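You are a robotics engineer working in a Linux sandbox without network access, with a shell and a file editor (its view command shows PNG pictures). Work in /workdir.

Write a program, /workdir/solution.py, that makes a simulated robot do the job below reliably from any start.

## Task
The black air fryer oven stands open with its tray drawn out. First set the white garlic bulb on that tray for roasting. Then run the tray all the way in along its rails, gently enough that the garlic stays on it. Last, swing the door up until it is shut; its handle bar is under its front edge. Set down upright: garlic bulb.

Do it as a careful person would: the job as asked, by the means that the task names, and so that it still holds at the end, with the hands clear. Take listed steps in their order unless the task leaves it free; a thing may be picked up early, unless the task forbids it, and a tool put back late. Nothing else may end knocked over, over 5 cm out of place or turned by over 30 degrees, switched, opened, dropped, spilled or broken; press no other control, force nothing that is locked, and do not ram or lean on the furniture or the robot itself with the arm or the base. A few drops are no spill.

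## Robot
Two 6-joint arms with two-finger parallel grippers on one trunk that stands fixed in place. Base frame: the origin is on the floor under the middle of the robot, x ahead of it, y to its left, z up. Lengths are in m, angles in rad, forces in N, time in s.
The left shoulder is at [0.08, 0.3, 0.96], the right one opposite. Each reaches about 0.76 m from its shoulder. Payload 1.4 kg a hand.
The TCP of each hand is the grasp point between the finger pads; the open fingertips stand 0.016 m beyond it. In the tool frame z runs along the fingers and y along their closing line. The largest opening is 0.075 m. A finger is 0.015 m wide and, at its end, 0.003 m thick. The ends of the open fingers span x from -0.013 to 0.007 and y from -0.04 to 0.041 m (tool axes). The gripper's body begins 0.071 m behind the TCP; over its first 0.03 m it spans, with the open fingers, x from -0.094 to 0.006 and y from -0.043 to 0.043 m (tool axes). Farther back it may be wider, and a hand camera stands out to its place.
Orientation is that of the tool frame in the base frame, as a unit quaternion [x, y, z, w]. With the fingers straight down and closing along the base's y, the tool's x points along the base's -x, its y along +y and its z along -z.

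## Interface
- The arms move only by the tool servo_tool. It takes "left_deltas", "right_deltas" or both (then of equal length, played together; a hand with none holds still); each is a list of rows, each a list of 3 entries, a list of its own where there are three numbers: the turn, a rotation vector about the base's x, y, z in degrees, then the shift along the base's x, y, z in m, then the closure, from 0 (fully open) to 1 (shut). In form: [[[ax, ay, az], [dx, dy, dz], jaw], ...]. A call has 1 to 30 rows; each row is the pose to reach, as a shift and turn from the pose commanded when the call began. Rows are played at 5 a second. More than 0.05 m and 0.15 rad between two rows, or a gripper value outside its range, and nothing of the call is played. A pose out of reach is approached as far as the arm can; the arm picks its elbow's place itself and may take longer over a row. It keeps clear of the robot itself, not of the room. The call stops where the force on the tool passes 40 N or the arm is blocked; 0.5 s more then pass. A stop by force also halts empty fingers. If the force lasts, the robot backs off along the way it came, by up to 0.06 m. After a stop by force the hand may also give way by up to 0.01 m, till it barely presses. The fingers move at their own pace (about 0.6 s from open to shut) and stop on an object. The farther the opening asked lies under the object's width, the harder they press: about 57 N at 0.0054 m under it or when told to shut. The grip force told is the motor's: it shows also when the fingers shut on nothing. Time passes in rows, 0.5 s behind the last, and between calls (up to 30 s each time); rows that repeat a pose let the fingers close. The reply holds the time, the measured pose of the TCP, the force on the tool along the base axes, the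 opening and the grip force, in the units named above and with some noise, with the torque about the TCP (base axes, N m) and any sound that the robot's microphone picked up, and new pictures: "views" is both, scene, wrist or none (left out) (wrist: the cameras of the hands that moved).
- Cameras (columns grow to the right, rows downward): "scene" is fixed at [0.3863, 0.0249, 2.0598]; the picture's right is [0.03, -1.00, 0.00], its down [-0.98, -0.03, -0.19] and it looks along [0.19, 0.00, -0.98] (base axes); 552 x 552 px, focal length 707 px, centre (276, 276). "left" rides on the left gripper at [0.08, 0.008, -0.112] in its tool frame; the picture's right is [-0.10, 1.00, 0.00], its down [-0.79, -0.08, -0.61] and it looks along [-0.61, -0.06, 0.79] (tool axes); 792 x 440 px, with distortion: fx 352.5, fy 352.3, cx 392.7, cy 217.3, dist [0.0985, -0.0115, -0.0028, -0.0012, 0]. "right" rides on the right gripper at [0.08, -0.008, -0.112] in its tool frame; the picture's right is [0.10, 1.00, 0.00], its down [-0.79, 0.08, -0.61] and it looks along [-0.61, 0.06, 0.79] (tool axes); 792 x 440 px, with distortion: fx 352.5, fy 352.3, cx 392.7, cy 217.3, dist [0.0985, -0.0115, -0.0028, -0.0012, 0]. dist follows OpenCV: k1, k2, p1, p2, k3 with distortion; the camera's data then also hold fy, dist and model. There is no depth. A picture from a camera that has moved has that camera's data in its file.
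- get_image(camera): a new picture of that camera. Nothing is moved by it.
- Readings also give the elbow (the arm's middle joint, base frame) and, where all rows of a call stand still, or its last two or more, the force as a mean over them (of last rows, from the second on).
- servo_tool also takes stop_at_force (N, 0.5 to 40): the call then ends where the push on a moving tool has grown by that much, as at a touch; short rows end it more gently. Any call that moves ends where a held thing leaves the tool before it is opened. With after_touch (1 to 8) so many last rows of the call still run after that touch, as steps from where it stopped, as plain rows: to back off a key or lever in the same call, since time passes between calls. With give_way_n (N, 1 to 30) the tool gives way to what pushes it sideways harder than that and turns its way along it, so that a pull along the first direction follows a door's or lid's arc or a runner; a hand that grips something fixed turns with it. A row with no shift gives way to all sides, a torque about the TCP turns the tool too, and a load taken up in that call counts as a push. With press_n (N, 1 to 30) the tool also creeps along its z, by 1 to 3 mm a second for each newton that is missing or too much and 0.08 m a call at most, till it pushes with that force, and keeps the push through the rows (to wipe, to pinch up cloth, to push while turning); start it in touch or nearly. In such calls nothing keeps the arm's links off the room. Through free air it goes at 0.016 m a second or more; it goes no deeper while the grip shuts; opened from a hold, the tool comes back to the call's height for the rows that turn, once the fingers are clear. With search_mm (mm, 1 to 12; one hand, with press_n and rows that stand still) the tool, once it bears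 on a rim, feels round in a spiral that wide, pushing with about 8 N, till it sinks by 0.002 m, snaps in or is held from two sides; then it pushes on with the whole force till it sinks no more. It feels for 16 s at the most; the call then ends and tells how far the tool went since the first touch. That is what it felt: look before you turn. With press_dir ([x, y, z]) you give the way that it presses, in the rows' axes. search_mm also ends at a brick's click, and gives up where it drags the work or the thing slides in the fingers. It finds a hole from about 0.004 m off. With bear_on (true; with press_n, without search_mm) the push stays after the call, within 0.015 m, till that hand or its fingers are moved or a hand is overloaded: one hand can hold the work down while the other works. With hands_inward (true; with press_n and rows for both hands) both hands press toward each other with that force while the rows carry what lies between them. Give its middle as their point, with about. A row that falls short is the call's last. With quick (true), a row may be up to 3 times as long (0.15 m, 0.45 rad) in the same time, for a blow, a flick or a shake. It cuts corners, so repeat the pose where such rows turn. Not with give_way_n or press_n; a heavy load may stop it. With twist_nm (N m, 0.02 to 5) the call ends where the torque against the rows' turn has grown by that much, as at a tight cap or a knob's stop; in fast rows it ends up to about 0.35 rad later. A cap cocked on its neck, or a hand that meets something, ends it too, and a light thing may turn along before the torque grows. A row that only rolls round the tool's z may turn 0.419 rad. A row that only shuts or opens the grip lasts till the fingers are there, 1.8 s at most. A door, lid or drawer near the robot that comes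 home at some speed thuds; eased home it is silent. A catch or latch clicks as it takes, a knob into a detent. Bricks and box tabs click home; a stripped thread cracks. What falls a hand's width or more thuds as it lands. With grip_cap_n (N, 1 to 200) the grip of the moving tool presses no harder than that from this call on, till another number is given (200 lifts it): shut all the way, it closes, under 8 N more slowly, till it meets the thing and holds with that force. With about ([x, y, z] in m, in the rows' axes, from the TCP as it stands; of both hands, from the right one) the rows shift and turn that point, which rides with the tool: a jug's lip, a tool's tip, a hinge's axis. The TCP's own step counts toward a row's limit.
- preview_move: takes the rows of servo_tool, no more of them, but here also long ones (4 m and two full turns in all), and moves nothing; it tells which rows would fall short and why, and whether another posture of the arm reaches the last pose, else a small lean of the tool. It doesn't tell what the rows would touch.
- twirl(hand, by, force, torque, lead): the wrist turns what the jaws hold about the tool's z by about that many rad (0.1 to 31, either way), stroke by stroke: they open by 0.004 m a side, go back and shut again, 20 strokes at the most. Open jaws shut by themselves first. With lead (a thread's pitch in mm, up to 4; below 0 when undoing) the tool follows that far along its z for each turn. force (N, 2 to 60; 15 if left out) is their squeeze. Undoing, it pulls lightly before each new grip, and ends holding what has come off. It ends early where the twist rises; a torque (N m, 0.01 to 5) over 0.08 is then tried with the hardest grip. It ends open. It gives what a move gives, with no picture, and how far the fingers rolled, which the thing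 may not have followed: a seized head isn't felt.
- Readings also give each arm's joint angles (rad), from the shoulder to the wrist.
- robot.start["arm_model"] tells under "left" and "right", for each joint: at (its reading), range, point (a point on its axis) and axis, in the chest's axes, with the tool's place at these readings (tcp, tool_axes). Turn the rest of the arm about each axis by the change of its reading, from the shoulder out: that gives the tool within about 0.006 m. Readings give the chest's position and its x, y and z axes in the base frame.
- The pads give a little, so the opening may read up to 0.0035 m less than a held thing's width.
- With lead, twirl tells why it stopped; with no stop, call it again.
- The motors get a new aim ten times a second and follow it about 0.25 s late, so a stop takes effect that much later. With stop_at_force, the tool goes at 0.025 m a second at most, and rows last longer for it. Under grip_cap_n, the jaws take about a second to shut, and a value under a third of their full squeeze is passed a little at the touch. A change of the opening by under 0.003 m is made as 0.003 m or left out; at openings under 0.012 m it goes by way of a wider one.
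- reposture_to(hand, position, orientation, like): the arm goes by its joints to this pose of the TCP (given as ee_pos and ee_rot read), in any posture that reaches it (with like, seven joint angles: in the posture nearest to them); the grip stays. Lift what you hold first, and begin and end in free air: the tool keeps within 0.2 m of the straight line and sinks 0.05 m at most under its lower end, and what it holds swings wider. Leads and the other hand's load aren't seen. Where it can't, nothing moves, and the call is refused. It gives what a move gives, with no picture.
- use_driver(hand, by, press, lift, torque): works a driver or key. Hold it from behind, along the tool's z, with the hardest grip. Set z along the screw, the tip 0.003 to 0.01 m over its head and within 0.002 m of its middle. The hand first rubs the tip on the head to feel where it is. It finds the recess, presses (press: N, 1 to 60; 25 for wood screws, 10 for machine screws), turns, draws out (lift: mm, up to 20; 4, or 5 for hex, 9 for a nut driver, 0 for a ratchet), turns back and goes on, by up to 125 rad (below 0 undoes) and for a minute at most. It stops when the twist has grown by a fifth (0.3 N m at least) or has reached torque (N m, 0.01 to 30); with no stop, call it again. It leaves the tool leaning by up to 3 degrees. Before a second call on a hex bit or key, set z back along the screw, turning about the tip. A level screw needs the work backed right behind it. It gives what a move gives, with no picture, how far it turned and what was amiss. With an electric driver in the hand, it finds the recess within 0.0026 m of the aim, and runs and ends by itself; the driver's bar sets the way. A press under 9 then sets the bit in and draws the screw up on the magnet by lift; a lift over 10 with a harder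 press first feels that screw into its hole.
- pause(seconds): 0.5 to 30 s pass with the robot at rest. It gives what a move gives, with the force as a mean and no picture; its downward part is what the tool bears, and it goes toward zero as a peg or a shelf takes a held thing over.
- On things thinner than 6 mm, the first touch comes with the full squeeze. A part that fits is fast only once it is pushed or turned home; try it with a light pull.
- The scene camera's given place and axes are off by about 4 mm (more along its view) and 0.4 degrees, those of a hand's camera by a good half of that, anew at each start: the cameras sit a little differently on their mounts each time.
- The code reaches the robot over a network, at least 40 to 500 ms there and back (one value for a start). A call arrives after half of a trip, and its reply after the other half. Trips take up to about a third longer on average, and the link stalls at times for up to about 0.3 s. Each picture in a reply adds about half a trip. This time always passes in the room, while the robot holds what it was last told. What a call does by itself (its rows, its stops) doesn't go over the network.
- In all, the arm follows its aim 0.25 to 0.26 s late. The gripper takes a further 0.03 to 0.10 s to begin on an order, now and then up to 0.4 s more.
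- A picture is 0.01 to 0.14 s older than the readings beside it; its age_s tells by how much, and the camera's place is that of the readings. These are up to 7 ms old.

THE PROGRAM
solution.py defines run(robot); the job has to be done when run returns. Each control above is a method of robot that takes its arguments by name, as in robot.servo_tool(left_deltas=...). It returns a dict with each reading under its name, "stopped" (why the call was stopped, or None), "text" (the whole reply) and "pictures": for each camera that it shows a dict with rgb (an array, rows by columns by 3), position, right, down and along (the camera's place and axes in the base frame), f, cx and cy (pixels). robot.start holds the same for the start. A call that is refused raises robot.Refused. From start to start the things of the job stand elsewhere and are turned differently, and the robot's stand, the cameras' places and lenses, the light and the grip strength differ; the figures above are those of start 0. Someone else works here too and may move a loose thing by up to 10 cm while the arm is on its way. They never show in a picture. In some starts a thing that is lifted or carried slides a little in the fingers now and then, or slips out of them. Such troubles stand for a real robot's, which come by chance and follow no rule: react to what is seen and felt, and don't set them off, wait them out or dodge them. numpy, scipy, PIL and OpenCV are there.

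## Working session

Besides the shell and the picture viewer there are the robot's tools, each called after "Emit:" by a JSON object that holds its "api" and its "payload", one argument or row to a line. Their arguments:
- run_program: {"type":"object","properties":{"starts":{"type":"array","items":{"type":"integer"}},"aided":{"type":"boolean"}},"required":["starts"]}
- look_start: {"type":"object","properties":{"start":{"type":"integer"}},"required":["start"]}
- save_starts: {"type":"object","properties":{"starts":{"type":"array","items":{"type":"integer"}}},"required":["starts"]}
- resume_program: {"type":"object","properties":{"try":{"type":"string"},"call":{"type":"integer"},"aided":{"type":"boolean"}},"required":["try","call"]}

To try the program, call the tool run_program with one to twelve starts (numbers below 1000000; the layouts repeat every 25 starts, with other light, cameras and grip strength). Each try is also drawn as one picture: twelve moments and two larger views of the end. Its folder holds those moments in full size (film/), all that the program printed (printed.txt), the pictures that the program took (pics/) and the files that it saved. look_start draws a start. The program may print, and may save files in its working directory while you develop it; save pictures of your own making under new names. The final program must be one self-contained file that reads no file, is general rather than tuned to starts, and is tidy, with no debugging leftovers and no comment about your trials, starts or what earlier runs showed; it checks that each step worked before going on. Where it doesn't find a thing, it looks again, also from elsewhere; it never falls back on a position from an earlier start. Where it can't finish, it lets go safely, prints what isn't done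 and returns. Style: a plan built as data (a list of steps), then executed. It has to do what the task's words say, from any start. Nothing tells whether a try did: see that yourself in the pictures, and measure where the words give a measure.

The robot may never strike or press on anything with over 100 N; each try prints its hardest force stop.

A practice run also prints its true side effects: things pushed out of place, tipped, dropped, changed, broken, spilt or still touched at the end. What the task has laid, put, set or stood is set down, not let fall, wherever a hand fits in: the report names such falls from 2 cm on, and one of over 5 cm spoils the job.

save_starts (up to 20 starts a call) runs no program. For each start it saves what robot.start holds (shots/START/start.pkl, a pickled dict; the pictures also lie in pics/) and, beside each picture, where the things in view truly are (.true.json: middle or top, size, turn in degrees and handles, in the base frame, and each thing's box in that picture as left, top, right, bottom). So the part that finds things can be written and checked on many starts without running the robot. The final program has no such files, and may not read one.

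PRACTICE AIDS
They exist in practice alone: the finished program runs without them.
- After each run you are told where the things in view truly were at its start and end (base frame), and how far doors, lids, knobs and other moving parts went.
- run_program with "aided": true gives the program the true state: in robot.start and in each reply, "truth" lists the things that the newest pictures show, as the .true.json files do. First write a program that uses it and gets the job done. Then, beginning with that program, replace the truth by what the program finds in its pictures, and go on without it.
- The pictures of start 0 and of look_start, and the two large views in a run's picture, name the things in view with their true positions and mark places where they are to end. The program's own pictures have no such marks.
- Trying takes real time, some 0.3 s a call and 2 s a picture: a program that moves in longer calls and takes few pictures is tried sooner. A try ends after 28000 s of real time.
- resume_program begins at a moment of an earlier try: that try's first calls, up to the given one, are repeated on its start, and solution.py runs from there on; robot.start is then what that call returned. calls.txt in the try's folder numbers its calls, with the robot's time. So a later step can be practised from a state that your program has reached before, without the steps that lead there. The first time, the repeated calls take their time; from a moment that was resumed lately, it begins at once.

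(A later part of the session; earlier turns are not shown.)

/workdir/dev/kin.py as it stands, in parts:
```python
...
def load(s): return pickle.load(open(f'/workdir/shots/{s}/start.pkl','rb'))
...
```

```bash
cd /workdir/dev; cat p5_steps.py dbg.py build.py t6.py
```

```text
# ---------------------------------------------------------------- the job

GOOD_OUTLINE, GOOD_EDGES = 0.33, 0.4
FINGERTIP = 0.016 * Z

# The door's swing: its angle, the hand's yaw and pitch (degrees), and how far the
# command leads the soft wrist to bear the door's weight (m). First the hand turns
# with the bar; then it lets the bar pivot in a light grip and comes level.
DOOR_LIFT = [(81, 0, 25, 0.04), (73, 0, 32, 0.045), (65, 0, 39, 0.045), (57, 0, 46, 0.045), (52, 0, 50, 0.045)]
DOOR_CLOSE = [(54, 0, 35, 0.025), (54, 0, 20, 0.025), (54, -3, 8, 0.03), (46, -6, 6, 0.05), (38, -9, 4, 0.045),
              (30, -12, 2, 0.035), (22, -15, 0, 0.025), (14, -15, 0, 0.015), (6, -15, 0, 0.005), (2, -15, 0, 0)]


def require(condition, complaint):
    if not condition:
        raise Trouble(complaint)


class Job:
    def __init__(self, robot):
        self.robot = robot
        self.left, self.right = Hand(robot, "left"), Hand(robot, "right")
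        self.kitchen = Kitchen()

    @property
    def oven(self):
        return self.kitchen.oven

    # ---- moving and looking

    def travel(self, hand, goal, margin=0.03):
        way = self.kitchen.way(hand, Pose(hand.position, hand.axes), goal, margin)
        return hand.go(*way[1:], speed=0.2)

    def rest(self, hand):
        goal = Pose(np.array([0.33, 0.93 * hand.column[1], 1.03]), attitude(0, 45))
        if np.linalg.norm(hand.position - goal.position) > 0.04:
            self.travel(hand, goal, 0.02) if self.kitchen.garlic else hand.go(goal)

    def scene(self):
        self.right.play([self.right.aim], views="scene")
        view = View(self.right.reply["pictures"]["scene"])
        for hand in (self.left, self.right):
            hand.hide_in(view)
        return view

    def sight(self, hand, parts, reach):
        """Correct where the hand is taken to be by the edges of these parts of the oven."""
        view = hand.look(self.oven.axes)
        edges = [edge for part in parts for edge in part(self.oven, view.eye)]
        shift, match = align_edges(view, edges, (reach,) * 3, reach / 8)
        view.move(np.eye(3), view.eye, -shift)
        overlay(view, 'sight', edges); note('sight', 'tilt', np.degrees(hand.tilt).round(1), 'off', mm(hand.offset - shift), 'shift', mm(shift), match)  #dbg
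        require(match > GOOD_EDGES, "the oven's edges are not where they were expected")
        hand.offset = hand.offset - shift
        return view

    def survey(self):
        for hand in (self.left, self.right):
            self.rest(hand)
        view = self.scene()
        self.kitchen.oven = self.oven or find_oven(view)
        require(self.oven, "the oven is not in sight")
        garlic = find_garlic(view, self.oven)
        overlay(view, 'survey', (), garlic); note('survey', garlic and mm(self.oven.local(garlic.waist)), garlic and garlic.match, true_of(self.robot, 'garlic'))  #dbg
        require(garlic, "the garlic is not in sight")
        self.kitchen.garlic, self.kitchen.berries = garlic, find_berries(view)

    # ---- the garlic

    def pick(self, carry):
        hand, garlic = carry.hand, self.kitchen.garlic
        grasp, back = garlic.waist - carry.axes @ carry.hold, standoff(carry.axes)
        require(self.travel(hand, Pose(grasp + back, carry.axes)), "the way to the garlic is blocked")
        for reach, next_part in ((0.028, 0.45), (0.01, 0.0), (0.006, 0.0)):
            view = hand.look(self.oven.axes if reach > 0.02 else None)
            seen = fit_garlic(view, garlic.waist, reach)
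            miss = seen.waist - garlic.waist
            overlay(view, 'pick', (), seen); note('pick', hand.name, 'tilt', np.degrees(hand.tilt).round(1), 'miss', mm(miss), 'off', mm(hand.offset - miss), seen.match, ypr(hand.axes), true_of(self.robot, 'garlic'))  #dbg
            require(seen.match > GOOD_OUTLINE - 0.1 * (reach < 0.01) and np.linalg.norm(miss) < reach + 0.005, "the garlic is not where it was")
            if reach < 0.01:
                sight = unit(garlic.waist - view.eye)
                miss -= 0.7 * (miss @ sight) * sight
            hand.offset = hand.offset - miss
            hand.ease(grasp + next_part * back, carry.axes, 0.0035 + 0.012 * next_part)
        note('grasp', mm((garlic.waist - hand.position) @ hand.axes))  #dbg
        hand.grip(0, rows=1)
        held = Bulb((garlic.waist - hand.position) @ hand.axes * [1, 0, 1], garlic.axis @ hand.axes)
        note('gripped', mm(held.waist), hand.opening)  #dbg
        self.in_hand(hand, held)  #dbg
        require(0.036 < hand.opening < 0.06 and np.linalg.norm(held.waist - carry.hold) < 0.007,
                "the fingers have no good hold of the garlic")
        return held

    def in_hand(self, hand, expected):
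        """How the garlic lies in the hand, in tool axes."""
        view = hand.look()
        seen = fit_garlic(view, hand.position + hand.axes @ expected.waist, 0.006, [hand.axes @ expected.axis])
        held = Bulb((seen.waist - hand.position) @ hand.axes, seen.axis @ hand.axes, seen.match)
        overlay(view, 'held', (), seen); note('held', mm(held.waist), held.match, hand.opening, true_of(self.robot, 'garlic'), mm(hand.position), ypr(hand.axes))  #dbg
        return held

    def set_down(self, carry, held):
        hand = carry.hand
        _, goal = self.kitchen.set_down(hand, held, carry.spots)
        lifted = Pose(hand.position + 0.3 * standoff(hand.axes), hand.axes)
        above = Pose(goal.position + 0.3 * standoff(goal.axes), goal.axes)
        way = self.kitchen.way(hand, lifted, above, 0.018, held)
        require(hand.go(lifted, *way, above, speed=0.15) and hand.opening > 0.03, "the garlic slipped from the fingers")
        self.in_hand(hand, held)
        hand.nudge(goal.position + 0.002 * Z - hand.position, speed=0.04)
        for step in range(7):
            height = hand.position[2]
            hand.nudge(-0.004 * Z)
            note('down', mm(hand.position - goal.position), mm(hand.lag), hand.opening)  #dbg
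            if step and height - hand.position[2] < 0.001:
                break
        self.in_hand(hand, held)  #dbg
        hand.nudge(hand.lag * [0, 0, -0.6])
        hand.grip(FULL_OPENING)
        self.kitchen.garlic = Bulb(goal.position + goal.axes @ held.waist)
        hand.go((hand.position + 0.7 * standoff(hand.axes), hand.axes), speed=0.08)
        view = hand.look(self.oven.axes)
        seen = fit_garlic(view, self.kitchen.garlic.waist, 0.02, free_axis=True)
        overlay(view, 'put', (), seen); note('put', mm(seen.waist - self.kitchen.garlic.waist), seen.axis.round(2), seen.match, true_of(self.robot, 'garlic'))  #dbg

    def load_garlic(self):
        for _ in range(3):
            self.survey()
            if self.oven.floor_at(self.kitchen.garlic.waist) > COUNTER_Z + TRAY_BOTTOM:
                return
            carry = self.kitchen.next_carry(self.left, self.right)
            note('carry', carry.hand.name, carry.room, ypr(carry.axes), mm(carry.hold))  #dbg
            require(carry.room > -0.01, "the garlic is out of reach")
            try:
                self.set_down(carry, self.pick(carry))
            except Trouble:
                carry.hand.play([carry.hand.aim], views='both'); note('trouble', true_of(self.robot, 'garlic'))  #dbg
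                carry.hand.grip(FULL_OPENING, rows=1)
                carry.hand.nudge(0.5 * standoff(carry.hand.axes), speed=0.1)
                raise
        raise Trouble("the garlic is not on the tray")

    # ---- the tray

    def face_oven(self):
        self.rest(self.left)
        self.left.grip(FULL_OPENING, rows=1)
        self.left.go((self.oven.world([-0.333, 0, 0.106]), attitude(-10, 30)))
        return self.sight(self.left, (handle_edges, door_end_edges, tray_front_edges), 0.03)

    def run_tray_in(self):
        hand, oven, y = self.left, self.oven, 0.06

        def tip_at(point, yaw, pitch):
            axes = attitude(yaw, pitch, -90)
            return Pose(point - axes @ FINGERTIP, axes)

        def tip_x():
            return oven.local(hand.position + hand.axes @ FINGERTIP)[0]

        self.face_oven()
        hand.grip(0.008, rows=1)
        try:
            hand.go(tip_at(oven.world([-0.285, y, 0.105]), -10, 22), tip_at(oven.on_tray(-0.037, y, 0.094), -10, 22))
            self.sight(hand, (tray_front_edges,), 0.008)
            hand.ease(*tip_at(oven.on_tray(-0.012, y, 0.085), -10, 22), 0.002)
            hand.go(tip_at(oven.world([TRAY_FRONT + TRAY_TRAVEL - 0.012, y, 0.085]), -12, 12), speed=0.05)
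            stalls = 0
            for _ in range(12):
                before = tip_x()
                hand.nudge(0.003 * oven.axes @ X)
                stalls = stalls + 1 if tip_x() - before < 0.001 else 0
                note('push', tip_x(), mm(hand.lag))  #dbg
                if stalls >= 2 and hand.lag @ oven.axes @ X > 0.008:
                    break
            oven.tray_in = min(tip_x() - TRAY_FRONT, TRAY_TRAVEL)
        finally:
            hand.go(tip_at(oven.world([min(tip_x(), -0.085), y, 0.105]), -10, 15), tip_at(oven.world([-0.3, y, 0.105]), -10, 15))
        require(stalls >= 2 and oven.tray_in > TRAY_TRAVEL - 0.014, "the tray is not all the way in")
        oven.tray_in = TRAY_TRAVEL
        hand.grip(FULL_OPENING, rows=1)
        view = hand.look(oven.axes)
        seen = fit_garlic(view, self.kitchen.garlic.waist + TRAY_TRAVEL * oven.axes @ X, 0.025, free_axis=True)
        overlay(view, 'inside', (), seen); note('inside', mm(oven.local(seen.waist)), seen.axis.round(2), seen.match, true_of(self.robot, 'garlic'), true_of(self.robot, 'tray'))  #dbg

    # ---- the door

    def take_bar(self, y):
        """Slide the lower finger along the counter under the handle bar, and grip. Gives the bar in tool axes."""
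        hand, oven = self.left, self.oven
        axes, opening = attitude(0, 25, -90), 0.021
        lower_tip = FINGERTIP - np.sign(axes[2, 1]) * (opening / 2 + 0.003) * Y
        hand.go((oven.world([-0.30, y, 0.07]), axes))
        self.sight(hand, (handle_edges, door_end_edges, tray_front_edges), 0.01)
        hand.grip(opening, rows=1)
        hand.ease(oven.world([-0.268, y, 0.006]) - axes @ lower_tip, axes)
        hand.nudge(-0.014 * Z, speed=0.03)
        for _ in range(8):
            left = -0.229 - oven.local(hand.position + hand.axes @ lower_tip)[0]
            note('in', mm(oven.local(hand.position + hand.axes @ lower_tip)), mm(hand.lag))  #dbg
            if left < 0.0015 or hand.lag @ oven.axes @ X > 0.012:
                break
            hand.nudge((left - 0.008 if left > 0.02 else min(left, 0.004)) * oven.axes @ X, speed=0.03)
        for force in (15, 60):
            hand.grip(0, force, rows=1)
        bar = (oven.on_door(BAR_ALONG, y, BAR_OUT, np.radians(81)) - hand.position) @ hand.axes * [0, 1, 1]
        note('bar', mm(bar), hand.opening)  #dbg
        require(0.009 < hand.opening < 0.017 and bar[2] < 0.008, "the fingers missed the handle bar")
        return bar

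    def shut_door(self):
        hand, oven, y = self.left, self.oven, -0.005

        def swing(rows):
            poses = []
            for angle, yaw, pitch, lead in rows:
                position = oven.on_door(BAR_ALONG, y, BAR_OUT, np.radians(angle)) - attitude(yaw, pitch, -90) @ bar
                up = 0.45 * Z - 0.55 * attitude(yaw, pitch)[:, 0]
                poses.append((position + lead * up, attitude(yaw, pitch - 131 * lead, -90)))
            done = hand.go(*poses, speed=0.07)
            note('swing', done, door_angle(), hand.opening, mm(hand.lag))  #dbg
            return done and hand.opening > 0.009

        def door_angle():
            x, _, z = oven.local(hand.position + hand.axes @ bar)
            return np.degrees(np.arctan2(-x, z - HINGE_Z) - np.arctan2(BAR_OUT, BAR_ALONG))

        try:
            bar = self.take_bar(y)
            require(swing(DOOR_LIFT) and door_angle() < 62, "the door did not rise")
            hand.grip(0, 10, rows=1)
            require(swing(DOOR_CLOSE), "the door did not swing shut")
            caught = False
            for _ in range(10):
                hand.nudge(0.003 * oven.axes @ X)
                note('push', door_angle(), mm(hand.lag))  #dbg
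                if caught or hand.lag @ oven.axes @ X > 0.012:
                    break
                caught = "click" in hand.reply["text"]
        finally:
            hand.grip(0.03, rows=1)
            hand.nudge(-0.07 * hand.axes[:, 2])
            hand.grip(FULL_OPENING, rows=1)
        oven.door = 0.0
        self.sight(hand, (handle_edges,), 0.008)
        note('door', true_of(self.robot, 'door'))  #dbg

    def clear_hands(self):
        self.left.go((np.array([0.33, 0.28, 1.05]), attitude(0, 45)))


Step = namedtuple("Step", "goal action tries")
PLAN = [Step("set the garlic upright on the tray", Job.load_garlic, 4),
        Step("run the tray all the way in", Job.run_tray_in, 1),
        Step("swing the door shut", Job.shut_door, 1),
        Step("take the hands clear", Job.clear_hands, 1)]


def run(robot):
    job = Job(robot)
    for index, step in enumerate(PLAN):
        for _ in range(step.tries):
            try:
                step.action(job)
                break
            except Trouble as trouble:
                print(f"Trying to {step.goal}: {trouble}.")
                note('TROUBLE', trouble)  #dbg
        else:
            print("Not done:", "; ".join(step.goal for step in PLAN[index:]))
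            return
    print("Done.")

# ---- development only
import pickle as _pickle
np.set_printoptions(precision=4, suppress=True, linewidth=200)
_LOG = []
_TXT = open("notes.txt", "w")
def note(*a):
    print(f"[{len(_LOG)-1}]", *[(x.round(4) if isinstance(x, np.ndarray) else round(float(x), 3) if isinstance(x, float) else x) for x in a], file=_TXT, flush=True)
def mm(v):
    return (np.asarray(v) * 1000).round(1)
def ypr(R):
    return Rotation.from_matrix(R @ np.array([-Z, Y, X])).as_euler("ZYX", degrees=True).round(1)
def overlay(view, name, edges=(), bulb=None):
    im = (255 * (view.rgb / 255) ** .8).astype("uint8").copy()
    for a, b, _ in edges:
        cv2.polylines(im, [(view.project(np.linspace(a, b, 8)) * 16).astype(np.int32)], False, (0, 255, 0), 1, cv2.LINE_AA, 4)
    if bulb is not None:
        for q in garlic_outline(view, bulb.waist, bulb.axis)[0]:
            cv2.circle(im, tuple((q * 16).astype(int).tolist()), 12, (0, 255, 0), -1, cv2.LINE_AA, 4)
    if im.shape[1] > 600:
        im = im[::-1, ::-1]
    cv2.imwrite(f"ov_{len(_LOG)-1:03d}_{name}.jpg", im[..., ::-1])
class Spy:
    def __init__(self, robot):
        self._r = robot; self.start = robot.start; _LOG.append(("start", {}, robot.start)); self.truth = robot.start.get("truth")
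    def __getattr__(self, name):
        def call(**kw):
            r = getattr(self._r, name)(**kw)
            if "heard" in r["text"]: print("  HEARD", [l for l in r["text"].split("\n") if "heard" in l], file=_TXT)
            _LOG.append((name, kw, r))
            if r.get("truth"): self.truth = r["truth"]
            for h in ("left", "right"):
                if h + "_deltas" in kw:
                    extra = [l for l in r["text"].split("\n") if not l.startswith(("left", "right", "chest", "time", "truth", "stop"))]
                    rows = kw[h + "_deltas"]
                    print(f"    c{len(_LOG)-1} {h[0]} t{r['time']} n{len(rows)} d{mm(rows[-1][1])} j{rows[-1][2]:.2f} -> {mm(r[h+'_ee_pos'])} F{r[h+'_wrist_force']} w{r[h+'_gripper_width']} g{r[h+'_grip_force']} {(r['stopped'] or '')[:90]} {str(extra)[:300] if extra else ''}", file=_TXT, flush=True)
            return r
        return call
def true_of(robot, name):
    if name == "garlic":
        return [(t["centre"], t["tilt"]) for t in robot.truth or () if t["name"] == "garlic bulb"]
    return [t["now"] for t in robot.truth or () if t["name"] == "air fryer oven " + name and "now" in t]
_run = run
def run(robot):
    try:
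        _run(Spy(robot))
    finally:
        _pickle.dump(_LOG, open("log.pkl", "wb"))
import sys,re
# build.py [final] parts...
args=sys.argv[1:];final=args[:1]==['final'];args=args[final:]
parts=args or ['p1_base.py','p2_vision.py','p3_hand.py','p4_plan.py','p5_steps.py']
s=''.join(open('/workdir/dev/'+p).read().rstrip()+'\n\n\n' for p in parts).rstrip()+'\n'
if final: s=''.join(l for l in s.splitlines(True) if not l.rstrip().endswith('#dbg'))
else: s+=open('/workdir/dev/dbg.py').read()
open('/workdir/solution.py','w').write(s);compile(s,'s','exec');print(len(s.splitlines()),'lines')
import pickle,json,sys,time
def note(*a): print(*a)
exec(''.join(open('/workdir/dev/'+p).read()+'\n' for p in ['p1_base.py','p2_vision.py','p3_hand.py','p4_plan.py']))
np.set_printoptions(precision=3,suppress=True,linewidth=170)
def thing(T,n): return [x for x in T if x['name']==n][0]
def ypr(R): return Rotation.from_matrix(R @ np.array([-Z, Y, X])).as_euler("ZYX", degrees=True).round(0)
class Rb: pass
def setup(s):
    rb=Rb();rb.start=pickle.load(open(f'/workdir/shots/{s}/start.pkl','rb'));T=json.load(open(f'/workdir/shots/{s}/pics/000_scene.true.json'))['things']
    pv=thing(T,'air fryer oven door')['pivot'];o=Oven(np.array([pv[0],pv[1],COUNTER_Z]))
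    k=Kitchen(o,Bulb(np.r_[thing(T,'garlic bulb')['centre'][:2],COUNTER_Z+GARLIC_WAIST]),[np.array(thing(T,'hulled strawberry')['centre'])])
    return k,Hand(rb,'left'),Hand(rb,'right')
def lie(t,h): t,h=np.radians([t,h]);return np.array([np.sin(t)*np.cos(h),np.sin(t)*np.sin(h),np.cos(t)])
def chain(k,L,R,n=6):
    t=time.time();out=''
    for leg in range(n):
        c=k.next_carry((L,R),L,R);w=c.goal.waist;tl=tilt_of(c.goal.axis)
        out+=f' | {c.hand.name[0]} {c.room*1000:.0f} {ypr(c.pick_axes)[:2].astype(int).tolist()} h{c.hold[2]*1000:.0f}>{(k.oven.local(w)[:2]*1000).round().astype(int).tolist()}{ypr(c.put_axes)[:2].astype(int).tolist()} t{tl:.0f}'
        rest=GARLIC_RESTS[np.abs(GARLIC_RESTS-tl).argmin()]
        k.garlic=Bulb(w,lie(rest,heading(c.goal.axis)))
        if w[2]>0.98 or c.room<-0.005: break
    return out+f' {time.time()-t:.0f}s'
if __name__=='__main__':
  for s in range(25):
    k,L,R=setup(s);print(s,chain(k,L,R))
```

View /workdir/start0/pics/000_scene.png

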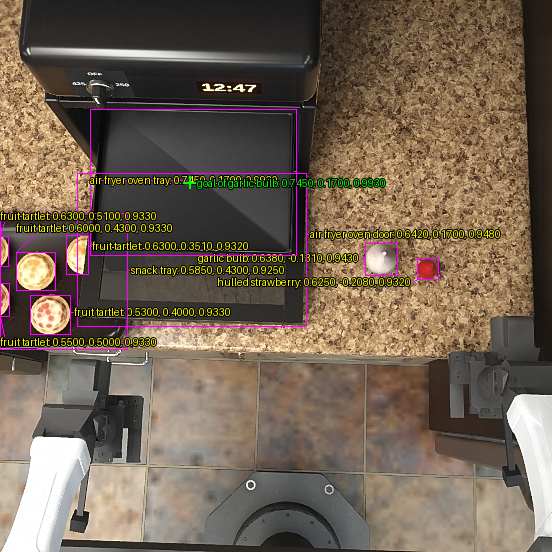

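```bash
cd /workdir; ls; ls tries 2>/dev/null | tail -30; cd dev; python3 t6.py; cat tv.py mont.py lay.py
```

```text
dev
pics
runs
shots
solution.py
start0
0  | r 13 [40, 46] h5>[-209, -270][22, 46] t0 | l 13 [-14, 34] h5>[-83, 50][-7, 34] t0 1s
1  | r 14 [5, 42] h5>[-209, -270][22, 42] t0 | l 13 [-14, 34] h5>[-83, 50][-7, 34] t0 1s
2  | r 14 [13, 42] h5>[-229, -270][17, 42] t0 | l 13 [-19, 32] h5>[-96, 50][-12, 34] t2 1s
3  | r 14 [17, 42] h5>[-229, -270][17, 42] t0 | l 13 [-19, 32] h5>[-96, 50][-12, 34] t2 1s
4  | l 14 [-26, 24] h5>[-83, 50][-7, 34] t10 0s
5  | r 14 [9, 42] h5>[-209, -270][22, 42] t0 | l 13 [-14, 34] h5>[-83, 50][-7, 34] t0 1s
6  | r 11 [11, 38] h5>[-229, -270][17, 38] t0 | l 13 [-19, 32] h5>[-96, 50][-12, 34] t2 1s
7  | r 14 [18, 42] h5>[-229, -270][17, 42] t0 | l 13 [-19, 32] h5>[-96, 50][-12, 34] t2 1s
8  | r 14 [14, 42] h5>[-209, -270][22, 42] t0 | l 13 [-14, 34] h5>[-83, 50][-7, 34] t0 1s
9  | r 14 [5, 42] h5>[-229, -270][17, 42] t0 | l 13 [-19, 32] h5>[-96, 50][-12, 34] t2 1s
10  | r 14 [17, 42] h5>[-209, -270][22, 42] t0 | l 13 [-14, 34] h5>[-83, 50][-7, 34] t0 1s
11  | r 14 [16, 42] h5>[-229, -290][17, 42] t0 | l 14 [-47, 34] h5>[-53, 0][-16, 34] t0 1s
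12  | r 14 [16, 42] h5>[-209, -270][22, 42] t0 | l 13 [-14, 34] h5>[-83, 50][-7, 34] t0 1s
13  | r 13 [52, 40] h5>[-83, -50][25, 34] t6 0s
14  | r 14 [4, 42] h5>[-209, -270][22, 42] t0 | l 13 [-14, 34] h5>[-83, 50][-7, 34] t0 1s
15  | r 14 [9, 42] h5>[-209, -270][22, 42] t0 | l 13 [-14, 34] h5>[-83, 50][-7, 34] t0 1s
16  | r 14 [8, 42] h5>[-229, -290][17, 42] t0 | l 14 [-47, 34] h5>[-53, 0][-16, 34] t0 1s
17  | r 14 [7, 42] h5>[-229, -270][17, 42] t0 | l 13 [-19, 32] h5>[-96, 50][-12, 34] t2 1s
18  | r 14 [4, 40] h5>[-209, -270][22, 40] t0 | l 13 [-14, 34] h5>[-83, 50][-7, 34] t0 1s
19  | r -0 [6, 30] h11>[-209, -270][22, 30] t0 | l 13 [-14, 34] h5>[-83, 50][-7, 34] t0 1s
20  | l 14 [-41, 34] h5>[-83, 50][-7, 34] t0 0s
21  | r 14 [12, 42] h5>[-229, -250][14, 42] t0 | l 11 [-13, 24] h5>[-96, 50][-16, 34] t10 1s
22  | r 14 [2, 40] h5>[-209, -270][22, 40] t0 | l 13 [-14, 34] h5>[-83, 50][-7, 34] t0 1s
23  | r 9 [9, 38] h5>[-209, -270][22, 38] t0 | l 13 [-14, 34] h5>[-83, 50][-7, 34] t0 1s
24  | r 14 [10, 42] h5>[-229, -270][17, 42] t0 | l 13 [-19, 32] h5>[-96, 50][-12, 34] t2 1s
import pickle,json,sys,time
exec(open('/workdir/dev/p1_base.py').read()+open('/workdir/dev/p2_vision.py').read())
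from PIL import Image
np.set_printoptions(precision=4,suppress=True,linewidth=170)
def thing(T,n,key=None): return [x for x in T if x['name']==n and (key is None or key in x)][0]
def true_oven(T):
    pv=thing(T,'air fryer oven door')['pivot'];return Oven(np.array([pv[0],pv[1],COUNTER_Z]))
def mount(r,c):
    v=View(r['pictures'][c]);p=np.array(r[c+'_ee_pos']);R=Rotation.from_quat(r[c+'_ee_rot']).as_matrix();v.move(R.T,p,-p)
    return -align_edges(v,finger_edges(r[c+'_gripper_width']),(.007,.007,.009),.001)[0]
def hand_view(r,c,m=np.zeros(3)):
    v=View(r['pictures'][c]);p=np.array(r[c+'_ee_pos']);R=Rotation.from_quat(r[c+'_ee_rot']).as_matrix();w=r[c+'_gripper_width'];v.eye=v.eye+R@m
    for s in (-1,1):
        v.hide(p+finger_shape(s,w)@R.T,6)
    v.hide(p+grid([0.007,-0.09],[-0.05,0.05],[-0.065,-0.1])@R.T,4)
    return v,p,R
def draw(v,edges=(),pts=None,flip=True,mask=False):
    im=(255*(v.rgb/255)**.8).astype('uint8').copy()
    if mask: im[v.free<.5]=im[v.free<.5]//2+np.array([0,0,80],'uint8')
    for a,b,_ in edges:
        cv2.polylines(im,[(v.project(np.linspace(a,b,8))*16).astype(np.int32)],False,(0,255,0),1,cv2.LINE_AA,4)
    if pts is not None:
        for q in pts: cv2.circle(im,tuple((q*16).astype(int).tolist()),12,(0,255,0),-1,cv2.LINE_AA,4)
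    return im[::-1,::-1] if flip else im
def save(ims,cols,f='/workdir/pics/z.png',k=1):
    ims=list(ims)
    while len(ims)%cols: ims.append(ims[0]*0)
    a=np.vstack([np.hstack(ims[i:i+cols]) for i in range(0,len(ims),cols)])
    if k!=1: a=cv2.resize(a,None,fx=k,fy=k,interpolation=cv2.INTER_AREA if k<1 else cv2.INTER_CUBIC)
    Image.fromarray(a).save(f)
import sys,numpy as np
from PIL import Image,ImageDraw
# usage: mont.py out cols gamma files...
out,cols,g=sys.argv[1],int(sys.argv[2]),float(sys.argv[3])
ims=[]
for f in sys.argv[4:]:
    im=Image.open(f).convert('RGB')
    if ('left' in f or 'right' in f): im=im.rotate(180)
    im=Image.fromarray(((np.array(im)/255.)**g*255).astype('uint8'))
    ImageDraw.Draw(im).text((4,4),'/'.join(f.split('/')[-3:]),fill=(255,255,0)); ims.append(im)
w=max(i.width for i in ims);h=max(i.height for i in ims)
M=Image.new('RGB',(w*cols,h*((len(ims)+cols-1)//cols)))
for k,i in enumerate(ims): M.paste(i,(k%cols*w,k//cols*h))
M.save(out)
import json,glob
for s in range(25):
    t=json.load(open(glob.glob(f'/workdir/shots/{s}/pics/*scene*.true.json')[0]))['things']
    g=[x for x in t if x['name']=='garlic bulb'][0]; d=[x for x in t if x['name'].endswith('door')][0]
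    o=[(x['name'][:12],x['centre'][:2]) for x in t if 'centre' in x and x['centre'][1]<d['pivot'][1]-0.1 and x['centre'][2]>0.9 and x is not g]
    print(s,d['pivot'][:2],g['centre'][:2],g['yaw'],'rel',[round(g['centre'][i]-d['pivot'][i],3) for i in (0,1)],o)
```

```bash
cd /workdir/runs; ls; python3 - <<'E'
import pickle,glob
L=pickle.load(open(glob.glob('/workdir/runs/010_start4/**/log.pkl',recursive=True)[0],'rb'))
for n,k,r in L[::-1]:
    g=[t for t in r.get('truth') or () if t['name']=='garlic bulb']
    if g: print(g);break
print([ (j['range']) if isinstance(j,dict) else j for j in [L[0][2]['arm_model']['right']]])
E
ls 010_start4; cat 010_start1/notes.txt | cut -c1-200 | head -120
```

```text
002_start1
004_start0
005_start0
005_start13
005_start14
005_start18
005_start19
005_start21
005_start6
005_start7
006_start0
006_start13
007_start0
008_start0
008_start13
009_start0
009_start13
009_start19
010_start1
010_start11
010_start2
010_start21
010_start23
010_start4
[{'name': 'garlic bulb', 'centre': [0.551, -0.014, 0.931], 'size': [0.052, 0.045, 0.057], 'yaw': -109.0, 'tilt': 123, 'foot_top_z': [0.887, 0.975]}]
[[[-2.58309, 3.01942], [-1.53589, 2.05949], [0.0, 0.0], [0.03491, 3.05433], [-1.53589, 1.53589], [0.03491, 3.10669], [-2.05949, 2.05949]]]
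calls.txt
film
film.png
log.pkl
notes.txt
ov_003_survey.jpg
ov_005_pick.jpg
ov_010_survey.jpg
ov_012_pick.jpg
ov_015_pick.jpg
ov_020_pick.jpg
ov_024_held.jpg
ov_026_held.jpg
ov_030_held.jpg
ov_036_put.jpg
ov_038_survey.jpg
ov_040_pick.jpg
ov_042_pick.jpg
ov_045_pick.jpg
ov_047_held.jpg
ov_053_survey.jpg
ov_054_survey.jpg
pics
printed.txt
solution.py
    c1 l t2.4 n7 d[ 23.4 -22.2 142.4] j0.00 -> [ 329.1  276.5 1030.3] F[3.2, 1.8, 3.9] w0.075 g0.1  
    c2 r t4.6 n7 d[-65.6  19.5 144.2] j0.00 -> [ 330.5 -280.3 1029.5] F[1.4, -1.5, 2.3] w0.075 g0.0  
    c3 r t5.6 n1 d[0. 0. 0.] j0.00 -> [ 330.4 -279.9 1029.6] F[1.5, -1.0, 1.3] w0.075 g0.1  
[3] survey [-121.8 -410.6   21. ] 0.701 [([0.649, -0.245, 0.943], 0)]
[3] carry right 0.013 [ 6.3 42.   0. ] [-2.  0.  5.]
    c4 r t12.2 n8 d[263.9  38.1 -23.1] j0.00 -> [ 592.5 -241.  1008.3] F[-9.2, -0.1, -2.0] w0.075 g0.0  
    c5 r t13.2 n1 d[0. 0. 0.] j0.00 -> [ 592.8 -241.2 1007.2] F[-5.7, -0.5, -1.9] w0.075 g0.1  
[5] pick right tilt [ 2.4 -4.3 -0.9] miss [  4.8 -11.2 -14.2] off [-4.8 11.2 14.2] 0.546 [ 6.6 37.8  2.7] [([0.649, -0.245, 0.943], 0)]
    c6 r t15.6 n6 d[ 29.5  -6.8 -47.1] j0.00 -> [ 621.9 -246.3  962.6] F[-9.1, -1.1, -2.6] w0.075 g0.1  
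    c7 r t16.5 n1 d[ 4.1 -2.6 -8.4] j0.00 -> [ 626.3 -249.7  959.6] F[-0.9, -0.2, 2.2] w0.075 g0.0  
    c8 r t17.6 n1 d[0. 0. 0.] j0.00 -> [ 626.3 -249.7  959.5] F[-0.2, 0.6, 1.9] w0.075 g0.1  
[8] pick right tilt [ 2.4 -4.3 -0.9] miss [ 0.8 -0.9  0.9] off [-5.6 12.  13.3] 0.573 [ 6.5 41.1  0. ] [([0.649, -0.245, 0.943], 0)]
    c9 r t19.5 n4 d[ 19.1   2.1 -30. ] j0.00 -> [ 644.6 -247.6  923.8] F[-9.9, -1.0, -1.9] w0.075 g0.0  
    c10 r t20.6 n1 d[ 4.5  0.4 -0.2] j0.00 -> [ 650.4 -246.9  925.6] F[-8.6, -0.6, -2.3] w0.075 g0.0  
    c11 r t21.8 n1 d[0. 0. 0.] j0.00 -> [ 650.5 -246.9  925.7] F[-6.9, 0.3, -1.7] w0.075 g0.1  
[11] pick right tilt [ 2.4 -4.3 -0.9] miss [1.8 1.2 0.9] off [-7.4 10.8 12.3] 0.476 [ 6.6 42.2  0.1] [([0.649, -0.245, 0.943], 0)]
[11] grasp [-0.8  0.8  5.1]
    c12 r t25.3 n1 d[0. 0. 0.] j1.00 -> [ 651.3 -246.7  925.7] F[-4.7, -0.4, 0.2] w0.044 g16.6  
[12] gripped [-0.2  0.   4.5] 0.044
    c13 r t26.3 n1 d[0. 0. 0.] j1.00 -> [ 651.3 -246.7  925.7] F[-4.4, -0.4, 0.4] w0.044 g16.6  
[13] held [0.  0.3 4.6] 0.368 0.044 [([0.649, -0.246, 0.943], 0)] [ 645.2 -235.7  937.9] [ 6.6 42.2  0.1]
    c14 r t29.7 n11 d[-80.4 136.5  25.6] j1.00 -> [ 569.1 -114.2  936.5] F[4.9, 1.3, 0.3] w0.044 g16.3  
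    c15 r t30.7 n1 d[0. 0. 0.] j1.00 -> [ 569.2 -114.3  936.5] F[4.8, 2.3, -0.5] w0.044 g16.6  
[15] held [-0.7  0.1  5.3] 0.427 0.044 [([0.568, -0.11, 0.953], 2)] [ 563.1 -103.3  948.7] [21.5 43.7 -0.1]
    c16 r t32.4 n3 d[15.3  8.6 -8.8] j1.00 -> [ 581.5 -106.   934.3] F[-7.4, -4.4, -0.6] w0.044 g16.9  
    c17 r t33.5 n1 d[ 0.  0. -4.] j1.00 -> [ 582.9 -104.7  933.9] F[-3.2, -1.7, 0.0] w0.044 g16.7  
[17] down [-1.6  1.   8.2] [3.  2.1 0. ] 0.044
    c18 r t34.5 n1 d[ 0.  0. -4.] j1.00 -> [ 585.  -104.   934.7] F[0.5, 0.0, 1.9] w0.044 g16.7  
[18] down [0.5 1.7 9. ] [ 0.9  1.4 -4.8] 0.044
    c19 r t35.5 n1 d[0. 0. 0.] j1.00 -> [ 584.9 -103.9  934.7] F[-0.7, -0.4, 1.9] w0.044 g16.8  
[19] held [1.1 0.4 2. ] 0.337 0.044 [([0.583, -0.1, 0.952], 1)] [578.8 -92.9 946.9] [21.9 42.2 -0. ]
    c20 r t36.7 n1 d[0.  0.  2.9] j1.00 -> [ 585.  -103.9  934.8] F[-3.7, -2.6, -0.3] w0.044 g16.8  
    c21 r t37.8 n1 d[0. 0. 0.] j0.67 -> [ 585.1 -103.9  934.7] F[-2.8, -1.7, -0.8] w0.044 g16.7  
    c22 r t39.0 n1 d[0. 0. 0.] j0.33 -> [ 585.2 -104.   934.6] F[-4.0, -2.5, -0.7] w0.0502 g0.1  
    c23 r t40.2 n1 d[0. 0. 0.] j0.00 -> [ 585.1 -103.9  934.6] F[-2.9, -1.2, 0.2] w0.075 g0.0  
    c24 r t41.8 n4 d[-33.3 -14.3  50.8] j0.00 -> [ 556.8 -115.2  978.8] F[4.5, 1.1, 0.0] w0.075 g0.1  
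    c25 r t42.8 n1 d[0. 0. 0.] j0.00 -> [ 556.8 -115.2  978.8] F[3.0, 1.5, 0.5] w0.075 g0.1  
[25] put [-1.1  0.5 -0.6] [-0.   -0.01  1.  ] 0.616 [([0.583, -0.1, 0.943], 0)]
    c26 r t45.7 n8 d[-216.5 -172.9   34.2] j0.00 -> [ 339.9 -288.  1016.4] F[3.1, 2.2, 2.9] w0.075 g0.1  
    c27 r t46.8 n1 d[0. 0. 0.] j0.00 -> [ 339.9 -288.1 1016.4] F[3.1, 2.4, 0.8] w0.075 g0.1  
[27] survey [-187.7 -267.4   21. ] 0.684 [([0.583, -0.1, 0.943], 0)]
[27] carry left 0.013 [-18.7  34.    0. ] [-2.  0.  5.]
    c28 l t53.9 n16 d[ 201.7 -352.3  -10.8] j0.00 -> [ 531.5  -70.8 1024.9] F[1.2, -0.7, 1.2] w0.075 g0.1  
    c29 l t54.9 n1 d[0. 0. 0.] j0.00 -> [ 531.5  -70.8 1024.7] F[-2.9, 1.8, -0.4] w0.075 g0.1  
[29] pick left tilt [ 2.6 -0.5 -2.5] miss [ -3.4 -11.7   6.5] off [ 3.4 11.7 -6.5] 0.567 [-19.5  33.9   2.7] [([0.583, -0.1, 0.943], 0)]
    c30 l t57.2 n6 d[ 20.1 -20.2 -44.7] j0.00 -> [550.4 -91.5 976.7] F[-8.5, 9.5, -1.7] w0.075 g0.1  
    c31 l t58.3 n1 d[0. 0. 0.] j0.00 -> [550.8 -91.3 977. ] F[-4.7, 4.4, -0.1] w0.075 g0.1  
[31] pick left tilt [ 2.6 -0.5 -2.5] miss [ 1.1 -1.   0. ] off [ 2.3 12.7 -6.5] 0.617 [-19.1  34.7   0.6] [([0.583, -0.1, 0.943], 0)]
    c32 l t60.2 n4 d[ 21.8  -8.9 -28.9] j0.00 -> [ 569.9 -102.9  951. ] F[-2.9, 3.0, 1.8] w0.075 g0.1  
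    c33 l t61.4 n2 d[ 6.8  1.  -8.4] j0.00 -> [ 576.8 -100.   939.9] F[-5.7, 5.0, -0.3] w0.075 g0.1  
    c34 l t62.4 n1 d[0. 0. 0.] j0.00 -> [ 576.9 -100.   940. ] F[-6.4, 4.9, -1.2] w0.075 g0.0  
[34] pick left tilt [ 2.6 -0.5 -2.5] miss [1.9 1.3 0.2] off [ 0.5 11.4 -6.6] 0.366 [-18.   34.    0.2] [([0.583, -0.1, 0.943], 0)]
[34] grasp [-4.8 -0.   4.2]
    c35 l t65.2 n1 d[0. 0. 0.] j1.00 -> [ 579.6 -102.1  942.6] F[1.6, -1.4, 1.1] w0.05 g16.5  
[35] gripped [-0.8  0.   3. ] 0.05
    c36 l t66.3 n1 d[0. 0. 0.] j1.00 -> [ 579.6 -102.1  942.5] F[1.5, -1.0, 2.3] w0.05 g16.1  
[36] held [-7.9 -3.3 15.1] 0.245 0.05 [([0.583, -0.101, 0.943], 0)] [580.9 -91.1 935.9] [-18.4  33.5  -0.3]
    c37 l t71.8 n21 d[106.9 317.6 105.4] j1.00 -> [ 683.9  216.3 1043.1] F[-8.5, 1.5, -3.8] w0.05 g16.1  
    c38 l t72.9 n1 d[0. 0. 0.] j1.00 -> [ 683.9  216.3 1043.2] F[-7.5, 1.6, -3.6] w0.05 g16.2  
[38] held [3.5 0.1 8.8] 0.134 0.05 [([0.687, 0.218, 1.047], 1)] [ 685.2  227.3 1036.6] [-6.4 33.8 -0.4]
    c39 l t74.8 n4 d[ 18.4  -1.5 -19.6] j1.00 -> [ 703.4  214.4 1024.4] F[-14.0, 0.9, -5.5] w0.05 g16.7  
    c40 l t75.8 n1 d[ 0.  0. -4.] j1.00 -> [ 705.2  214.4 1019.1] F[5.9, -0.8, 1.8] w0.05 g16.8  
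[40] down [ 2.9 -0.4 -2.5] [ 0.5  0.5 -0.1] 0.05
    c41 l t76.9 n1 d[ 0.  0. -4.] j1.00 -> [ 706.   214.3 1018.8] F[6.2, -1.0, 3.4] w0.05 g16.3  
[41] down [ 3.7 -0.5 -2.8] [-0.3  0.6 -3.8] 0.05
    c42 l t77.9 n1 d[0. 0. 0.] j1.00 -> [ 706.   214.3 1018.8] F[6.2, -2.3, 3.1] w0.05 g16.1  
[42] held [ 28.   -3.5 -22.8] 0.134 0.05 [([0.709, 0.215, 1.023], 1)] [ 707.3  225.3 1012.2] [-6.6 32.9 -0.5]
    c43 l t79.2 n1 d[0.  0.  2.3] j1.00 -> [ 705.7  214.3 1018.4] F[-12.3, 1.4, -4.4] w0.05 g16.3  
    c44 l t80.2 n1 d[0. 0. 0.] j0.67 -> [ 705.7  214.3 1018.7] F[-4.1, 0.5, -2.2] w0.05 g16.4  
    c45 l t81.2 n1 d[0. 0. 0.] j0.33 -> [ 705.6  214.3 1018.7] F[-5.4, 0.3, -2.1] w0.05 g15.9  
    c46 l t82.4 n1 d[0. 0. 0.] j0.00 -> [ 705.2  213.9 1019.9] F[-6.6, 0.6, -2.5] w0.075 g0.1  
    c47 l t84.1 n4 d[-35.3   3.   51.6] j0.00 -> [ 671.2  218.4 1063.3] F[13.6, -2.5, 5.5] w0.075 g0.1  
    c48 l t85.2 n1 d[0. 0. 0.] j0.00 -> [ 671.3  218.  1062.3] F[6.9, -1.4, 1.8] w0.075 g0.0  
[48] put [ 1.6 -0.7 -2.5] [ 0.12 -0.02  0.99] 0.501 [([0.708, 0.215, 1.023], 0)]
    c49 l t89.6 n16 d[-341.7   50.2  -32.3] j0.00 -> [ 330.1  267.9 1038.1] F[4.4, 0.2, 3.9] w0.075 g0.1  
    c50 r t90.6 n1 d[0. 0. 0.] j0.00 -> [ 338.7 -288.7 1015. ] F[0.5, 0.1, 0.1] w0.075 g0.1  
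[50] survey [-64.8  45.7 100. ] 0.723 [([0.708, 0.215, 1.023], 0)]
    c51 l t92.1 n1 d[0. 0. 0.] j0.00 -> [ 330.  268. 1038.] F[3.5, -0.4, 1.8] w0.075 g0.0  
    c52 l t94.0 n6 d[ 111.  -101.4  -10. ] j0.00 -> [ 436.5  166.7 1020.1] F[-2.3, 1.4, -1.1] w0.075 g0.0  
    c53 l t95.1 n1 d[0. 0. 0.] j0.00 -> [ 436.5  166.6 1020.2] F[-2.6, 1.7, -1.1] w0.075 g0.1  
[53] sight tilt [ 2.2 -0.3 -2.4] off [ 3.4 10.1 -4. ] shift [-2.1  0.9 -2.6] 0.594
    c54 l t100.9 n1 d[0. 0. 0.] j0.89 -> [ 437.4  166.1 1021.8] F[-1.7, 0.8, -0.6] w0.0078 g0.0  
    c55 l t105.3 n18 d[131.8  62.2  -8.6] j0.89 -> [ 566.9  229.5 1017. ] F[-5.7, -0.2, -0.6] w0.0078 g0.2  
    c56 l t106.3 n1 d[0. 0. 0.] j0.89 -> [ 566.9  229.5 1017. ] F[-3.7, 0.7, -0.6] w0.0078 g0.1  
[56] sight tilt [ 2.1  0.1 -2. ] off [ 2.2 13.3 -4.2] shift [ 1.1 -3.2  0.2] 0.765
    c57 l t108.0 n3 d[24.  -3.1 -6.1] j0.89 -> [ 591.4  227.  1011.8] F[-5.1, 0.3, -0.6] w0.0078 g0.1  
    c58 l t108.9 n1 d[ 6.3 -1.5 -2.6] j0.89 -> [ 597.6  225.5 1007.8] F[-4.9, 0.5, -0.3] w0.0078 g0.0  
    c59 l t113.2 n17 d[165.1   0.4  -2.8] j0.89 -> [ 763.7  220.1 1004.3] F[-11.6, -0.2, -0.9] w0.0077 g0.1  
    c60 l t114.2 n1 d[ 3. -0.  0.] j0.89 -> [ 767.   220.3 1004.6] F[-10.5, -0.9, -2.0] w0.0077 g0.0  
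[60] push 0.01 [3.  4.4 1.9]
    c61 l t115.2 n1 d[ 3. -0.  0.] j0.89 -> [ 769.5  220.5 1004.7] F[-10.6, 0.2, -0.2] w0.0077 g0.0  
[61] push 0.012 [3.5 4.2 1.8]
    c62 l t116.2 n1 d[ 3. -0.  0.] j0.89 -> [ 772.1  220.6 1004.5] F[-10.8, -0.2, -0.7] w0.0077 g0.0  
[62] push 0.015 [3.9 4.1 2. ]
    c63 l t117.3 n1 d[ 3. -0.  0.] j0.89 -> [ 775.3  220.5 1004.5] F[-12.9, -0.2, -1.3] w0.0077 g0.1  
[63] push 0.018 [3.7 4.1 2. ]
    c64 l t118.3 n1 d[ 3. -0.  0.] j0.89 -> [ 778.4  220.6 1004.6] F[-13.2, -1.3, -0.5] w0.0077 g0.0  
[64] push 0.021 [3.6 4.  1.9]
    c65 l t119.3 n1 d[ 3. -0.  0.] j0.89 -> [ 778.9  219.3 1004.5] F[-14.9, 1.0, -0.1] w0.0077 g0.0  
[65] push 0.022 [6.1 5.3 2. ]
    c66 l t120.3 n1 d[ 3. -0.  0.] j0.89 -> [ 779.1  218.9 1004.5] F[-22.0, 1.6, -0.5] w0.0077 g0.0  
[66] push 0.022 [8.9 5.7 2. ]
    c67 l t123.5 n12 d[-330.9    2.3   20.8] j0.89 -> [ 458.2  227.1 1033.6] F[4.4, 1.8, 0.5] w0.0078 g0.1  
    c68 l t124.9 n1 d[0. 0. 0.] j0.00 -> [ 458.   227.2 1031.9] F[3.2, 0.6, -0.3] w0.075 g0.1  
    c69 l t126.0 n1 d[0. 0. 0.] j0.00 -> [ 458.   227.2 1031.8] F[2.9, 0.9, 0.2] w0.075 g0.1  
[69] inside [115.4  52.1 100.2] [0.12 0.02 0.99] 0.413 [([0.878, 0.215, 1.023], 0)] [0.0]
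    c70 l t127.8 n3 d[ 14.7 -67.7 -39.1] j0.00 -> [471.  159.3 989.1] F[-1.9, 1.2, 1.5] w0.075 g0.0  
    c71 l t128.8 n1 d[0. 0. 0.] j0.00 -> [471.  159.1 989.2] F[-2.2, 1.3, -0.5] w0.075 g0.1  
[71] sight tilt [ 2.4  0.2 -2.1] off [-0.1 10.3 -4.1] shift [ 2.3  3.1 -0.2] 0.66
    c72 l t133.6 n1 d[0. 0. 0.] j0.72 -> [471.6 159.2 988.3] F[-2.1, 0.2, 0.5] w0.0211 g0.0  
    c73 l t135.4 n5 d[ 22.2   2.4 -39.2] j0.72 -> [494.9 161.  950.8] F[-1.2, 0.2, 3.4] w0.0211 g0.0  
    c74 l t136.4 n1 d[ 2.3  1.  -7.7] j0.72 -> [498.3 161.8 944.8] F[-0.6, -1.8, 3.4] w0.0211 g0.1  
    c75 l t137.9 n3 d[  0.   0. -14.] j0.72 -> [498.4 161.9 936.1] F[-1.4, 0.2, 3.5] w0.0211 g0.1  
[75] in [-266.6   -5.2   -0.8] [-2.2  0.7 -8.8]
    c76 l t139.8 n5 d[29.6 -0.3  0. ] j0.72 -> [525.8 161.8 935.7] F[-6.6, 1.1, 1.9] w0.0209 g0.1  
[76] in [-239.    -5.2   -1.2] [-0.   0.5 -8.4]
    c77 l t140.8 n1 d[ 4. -0.  0.] j0.72 -> [529.1 161.  935.8] F[-7.0, 1.6, 2.5] w0.0209 g0.1  
[77] in [-235.7   -6.    -1.1] [ 0.7  1.3 -8.5]
    c78 l t141.8 n1 d[ 4. -0.  0.] j0.72 -> [529.9 161.  935.7] F[-11.6, 2.4, 3.4] w0.0211 g0.1  
[78] in [-235.    -5.9   -1.2] [ 3.9  1.2 -8.4]
```

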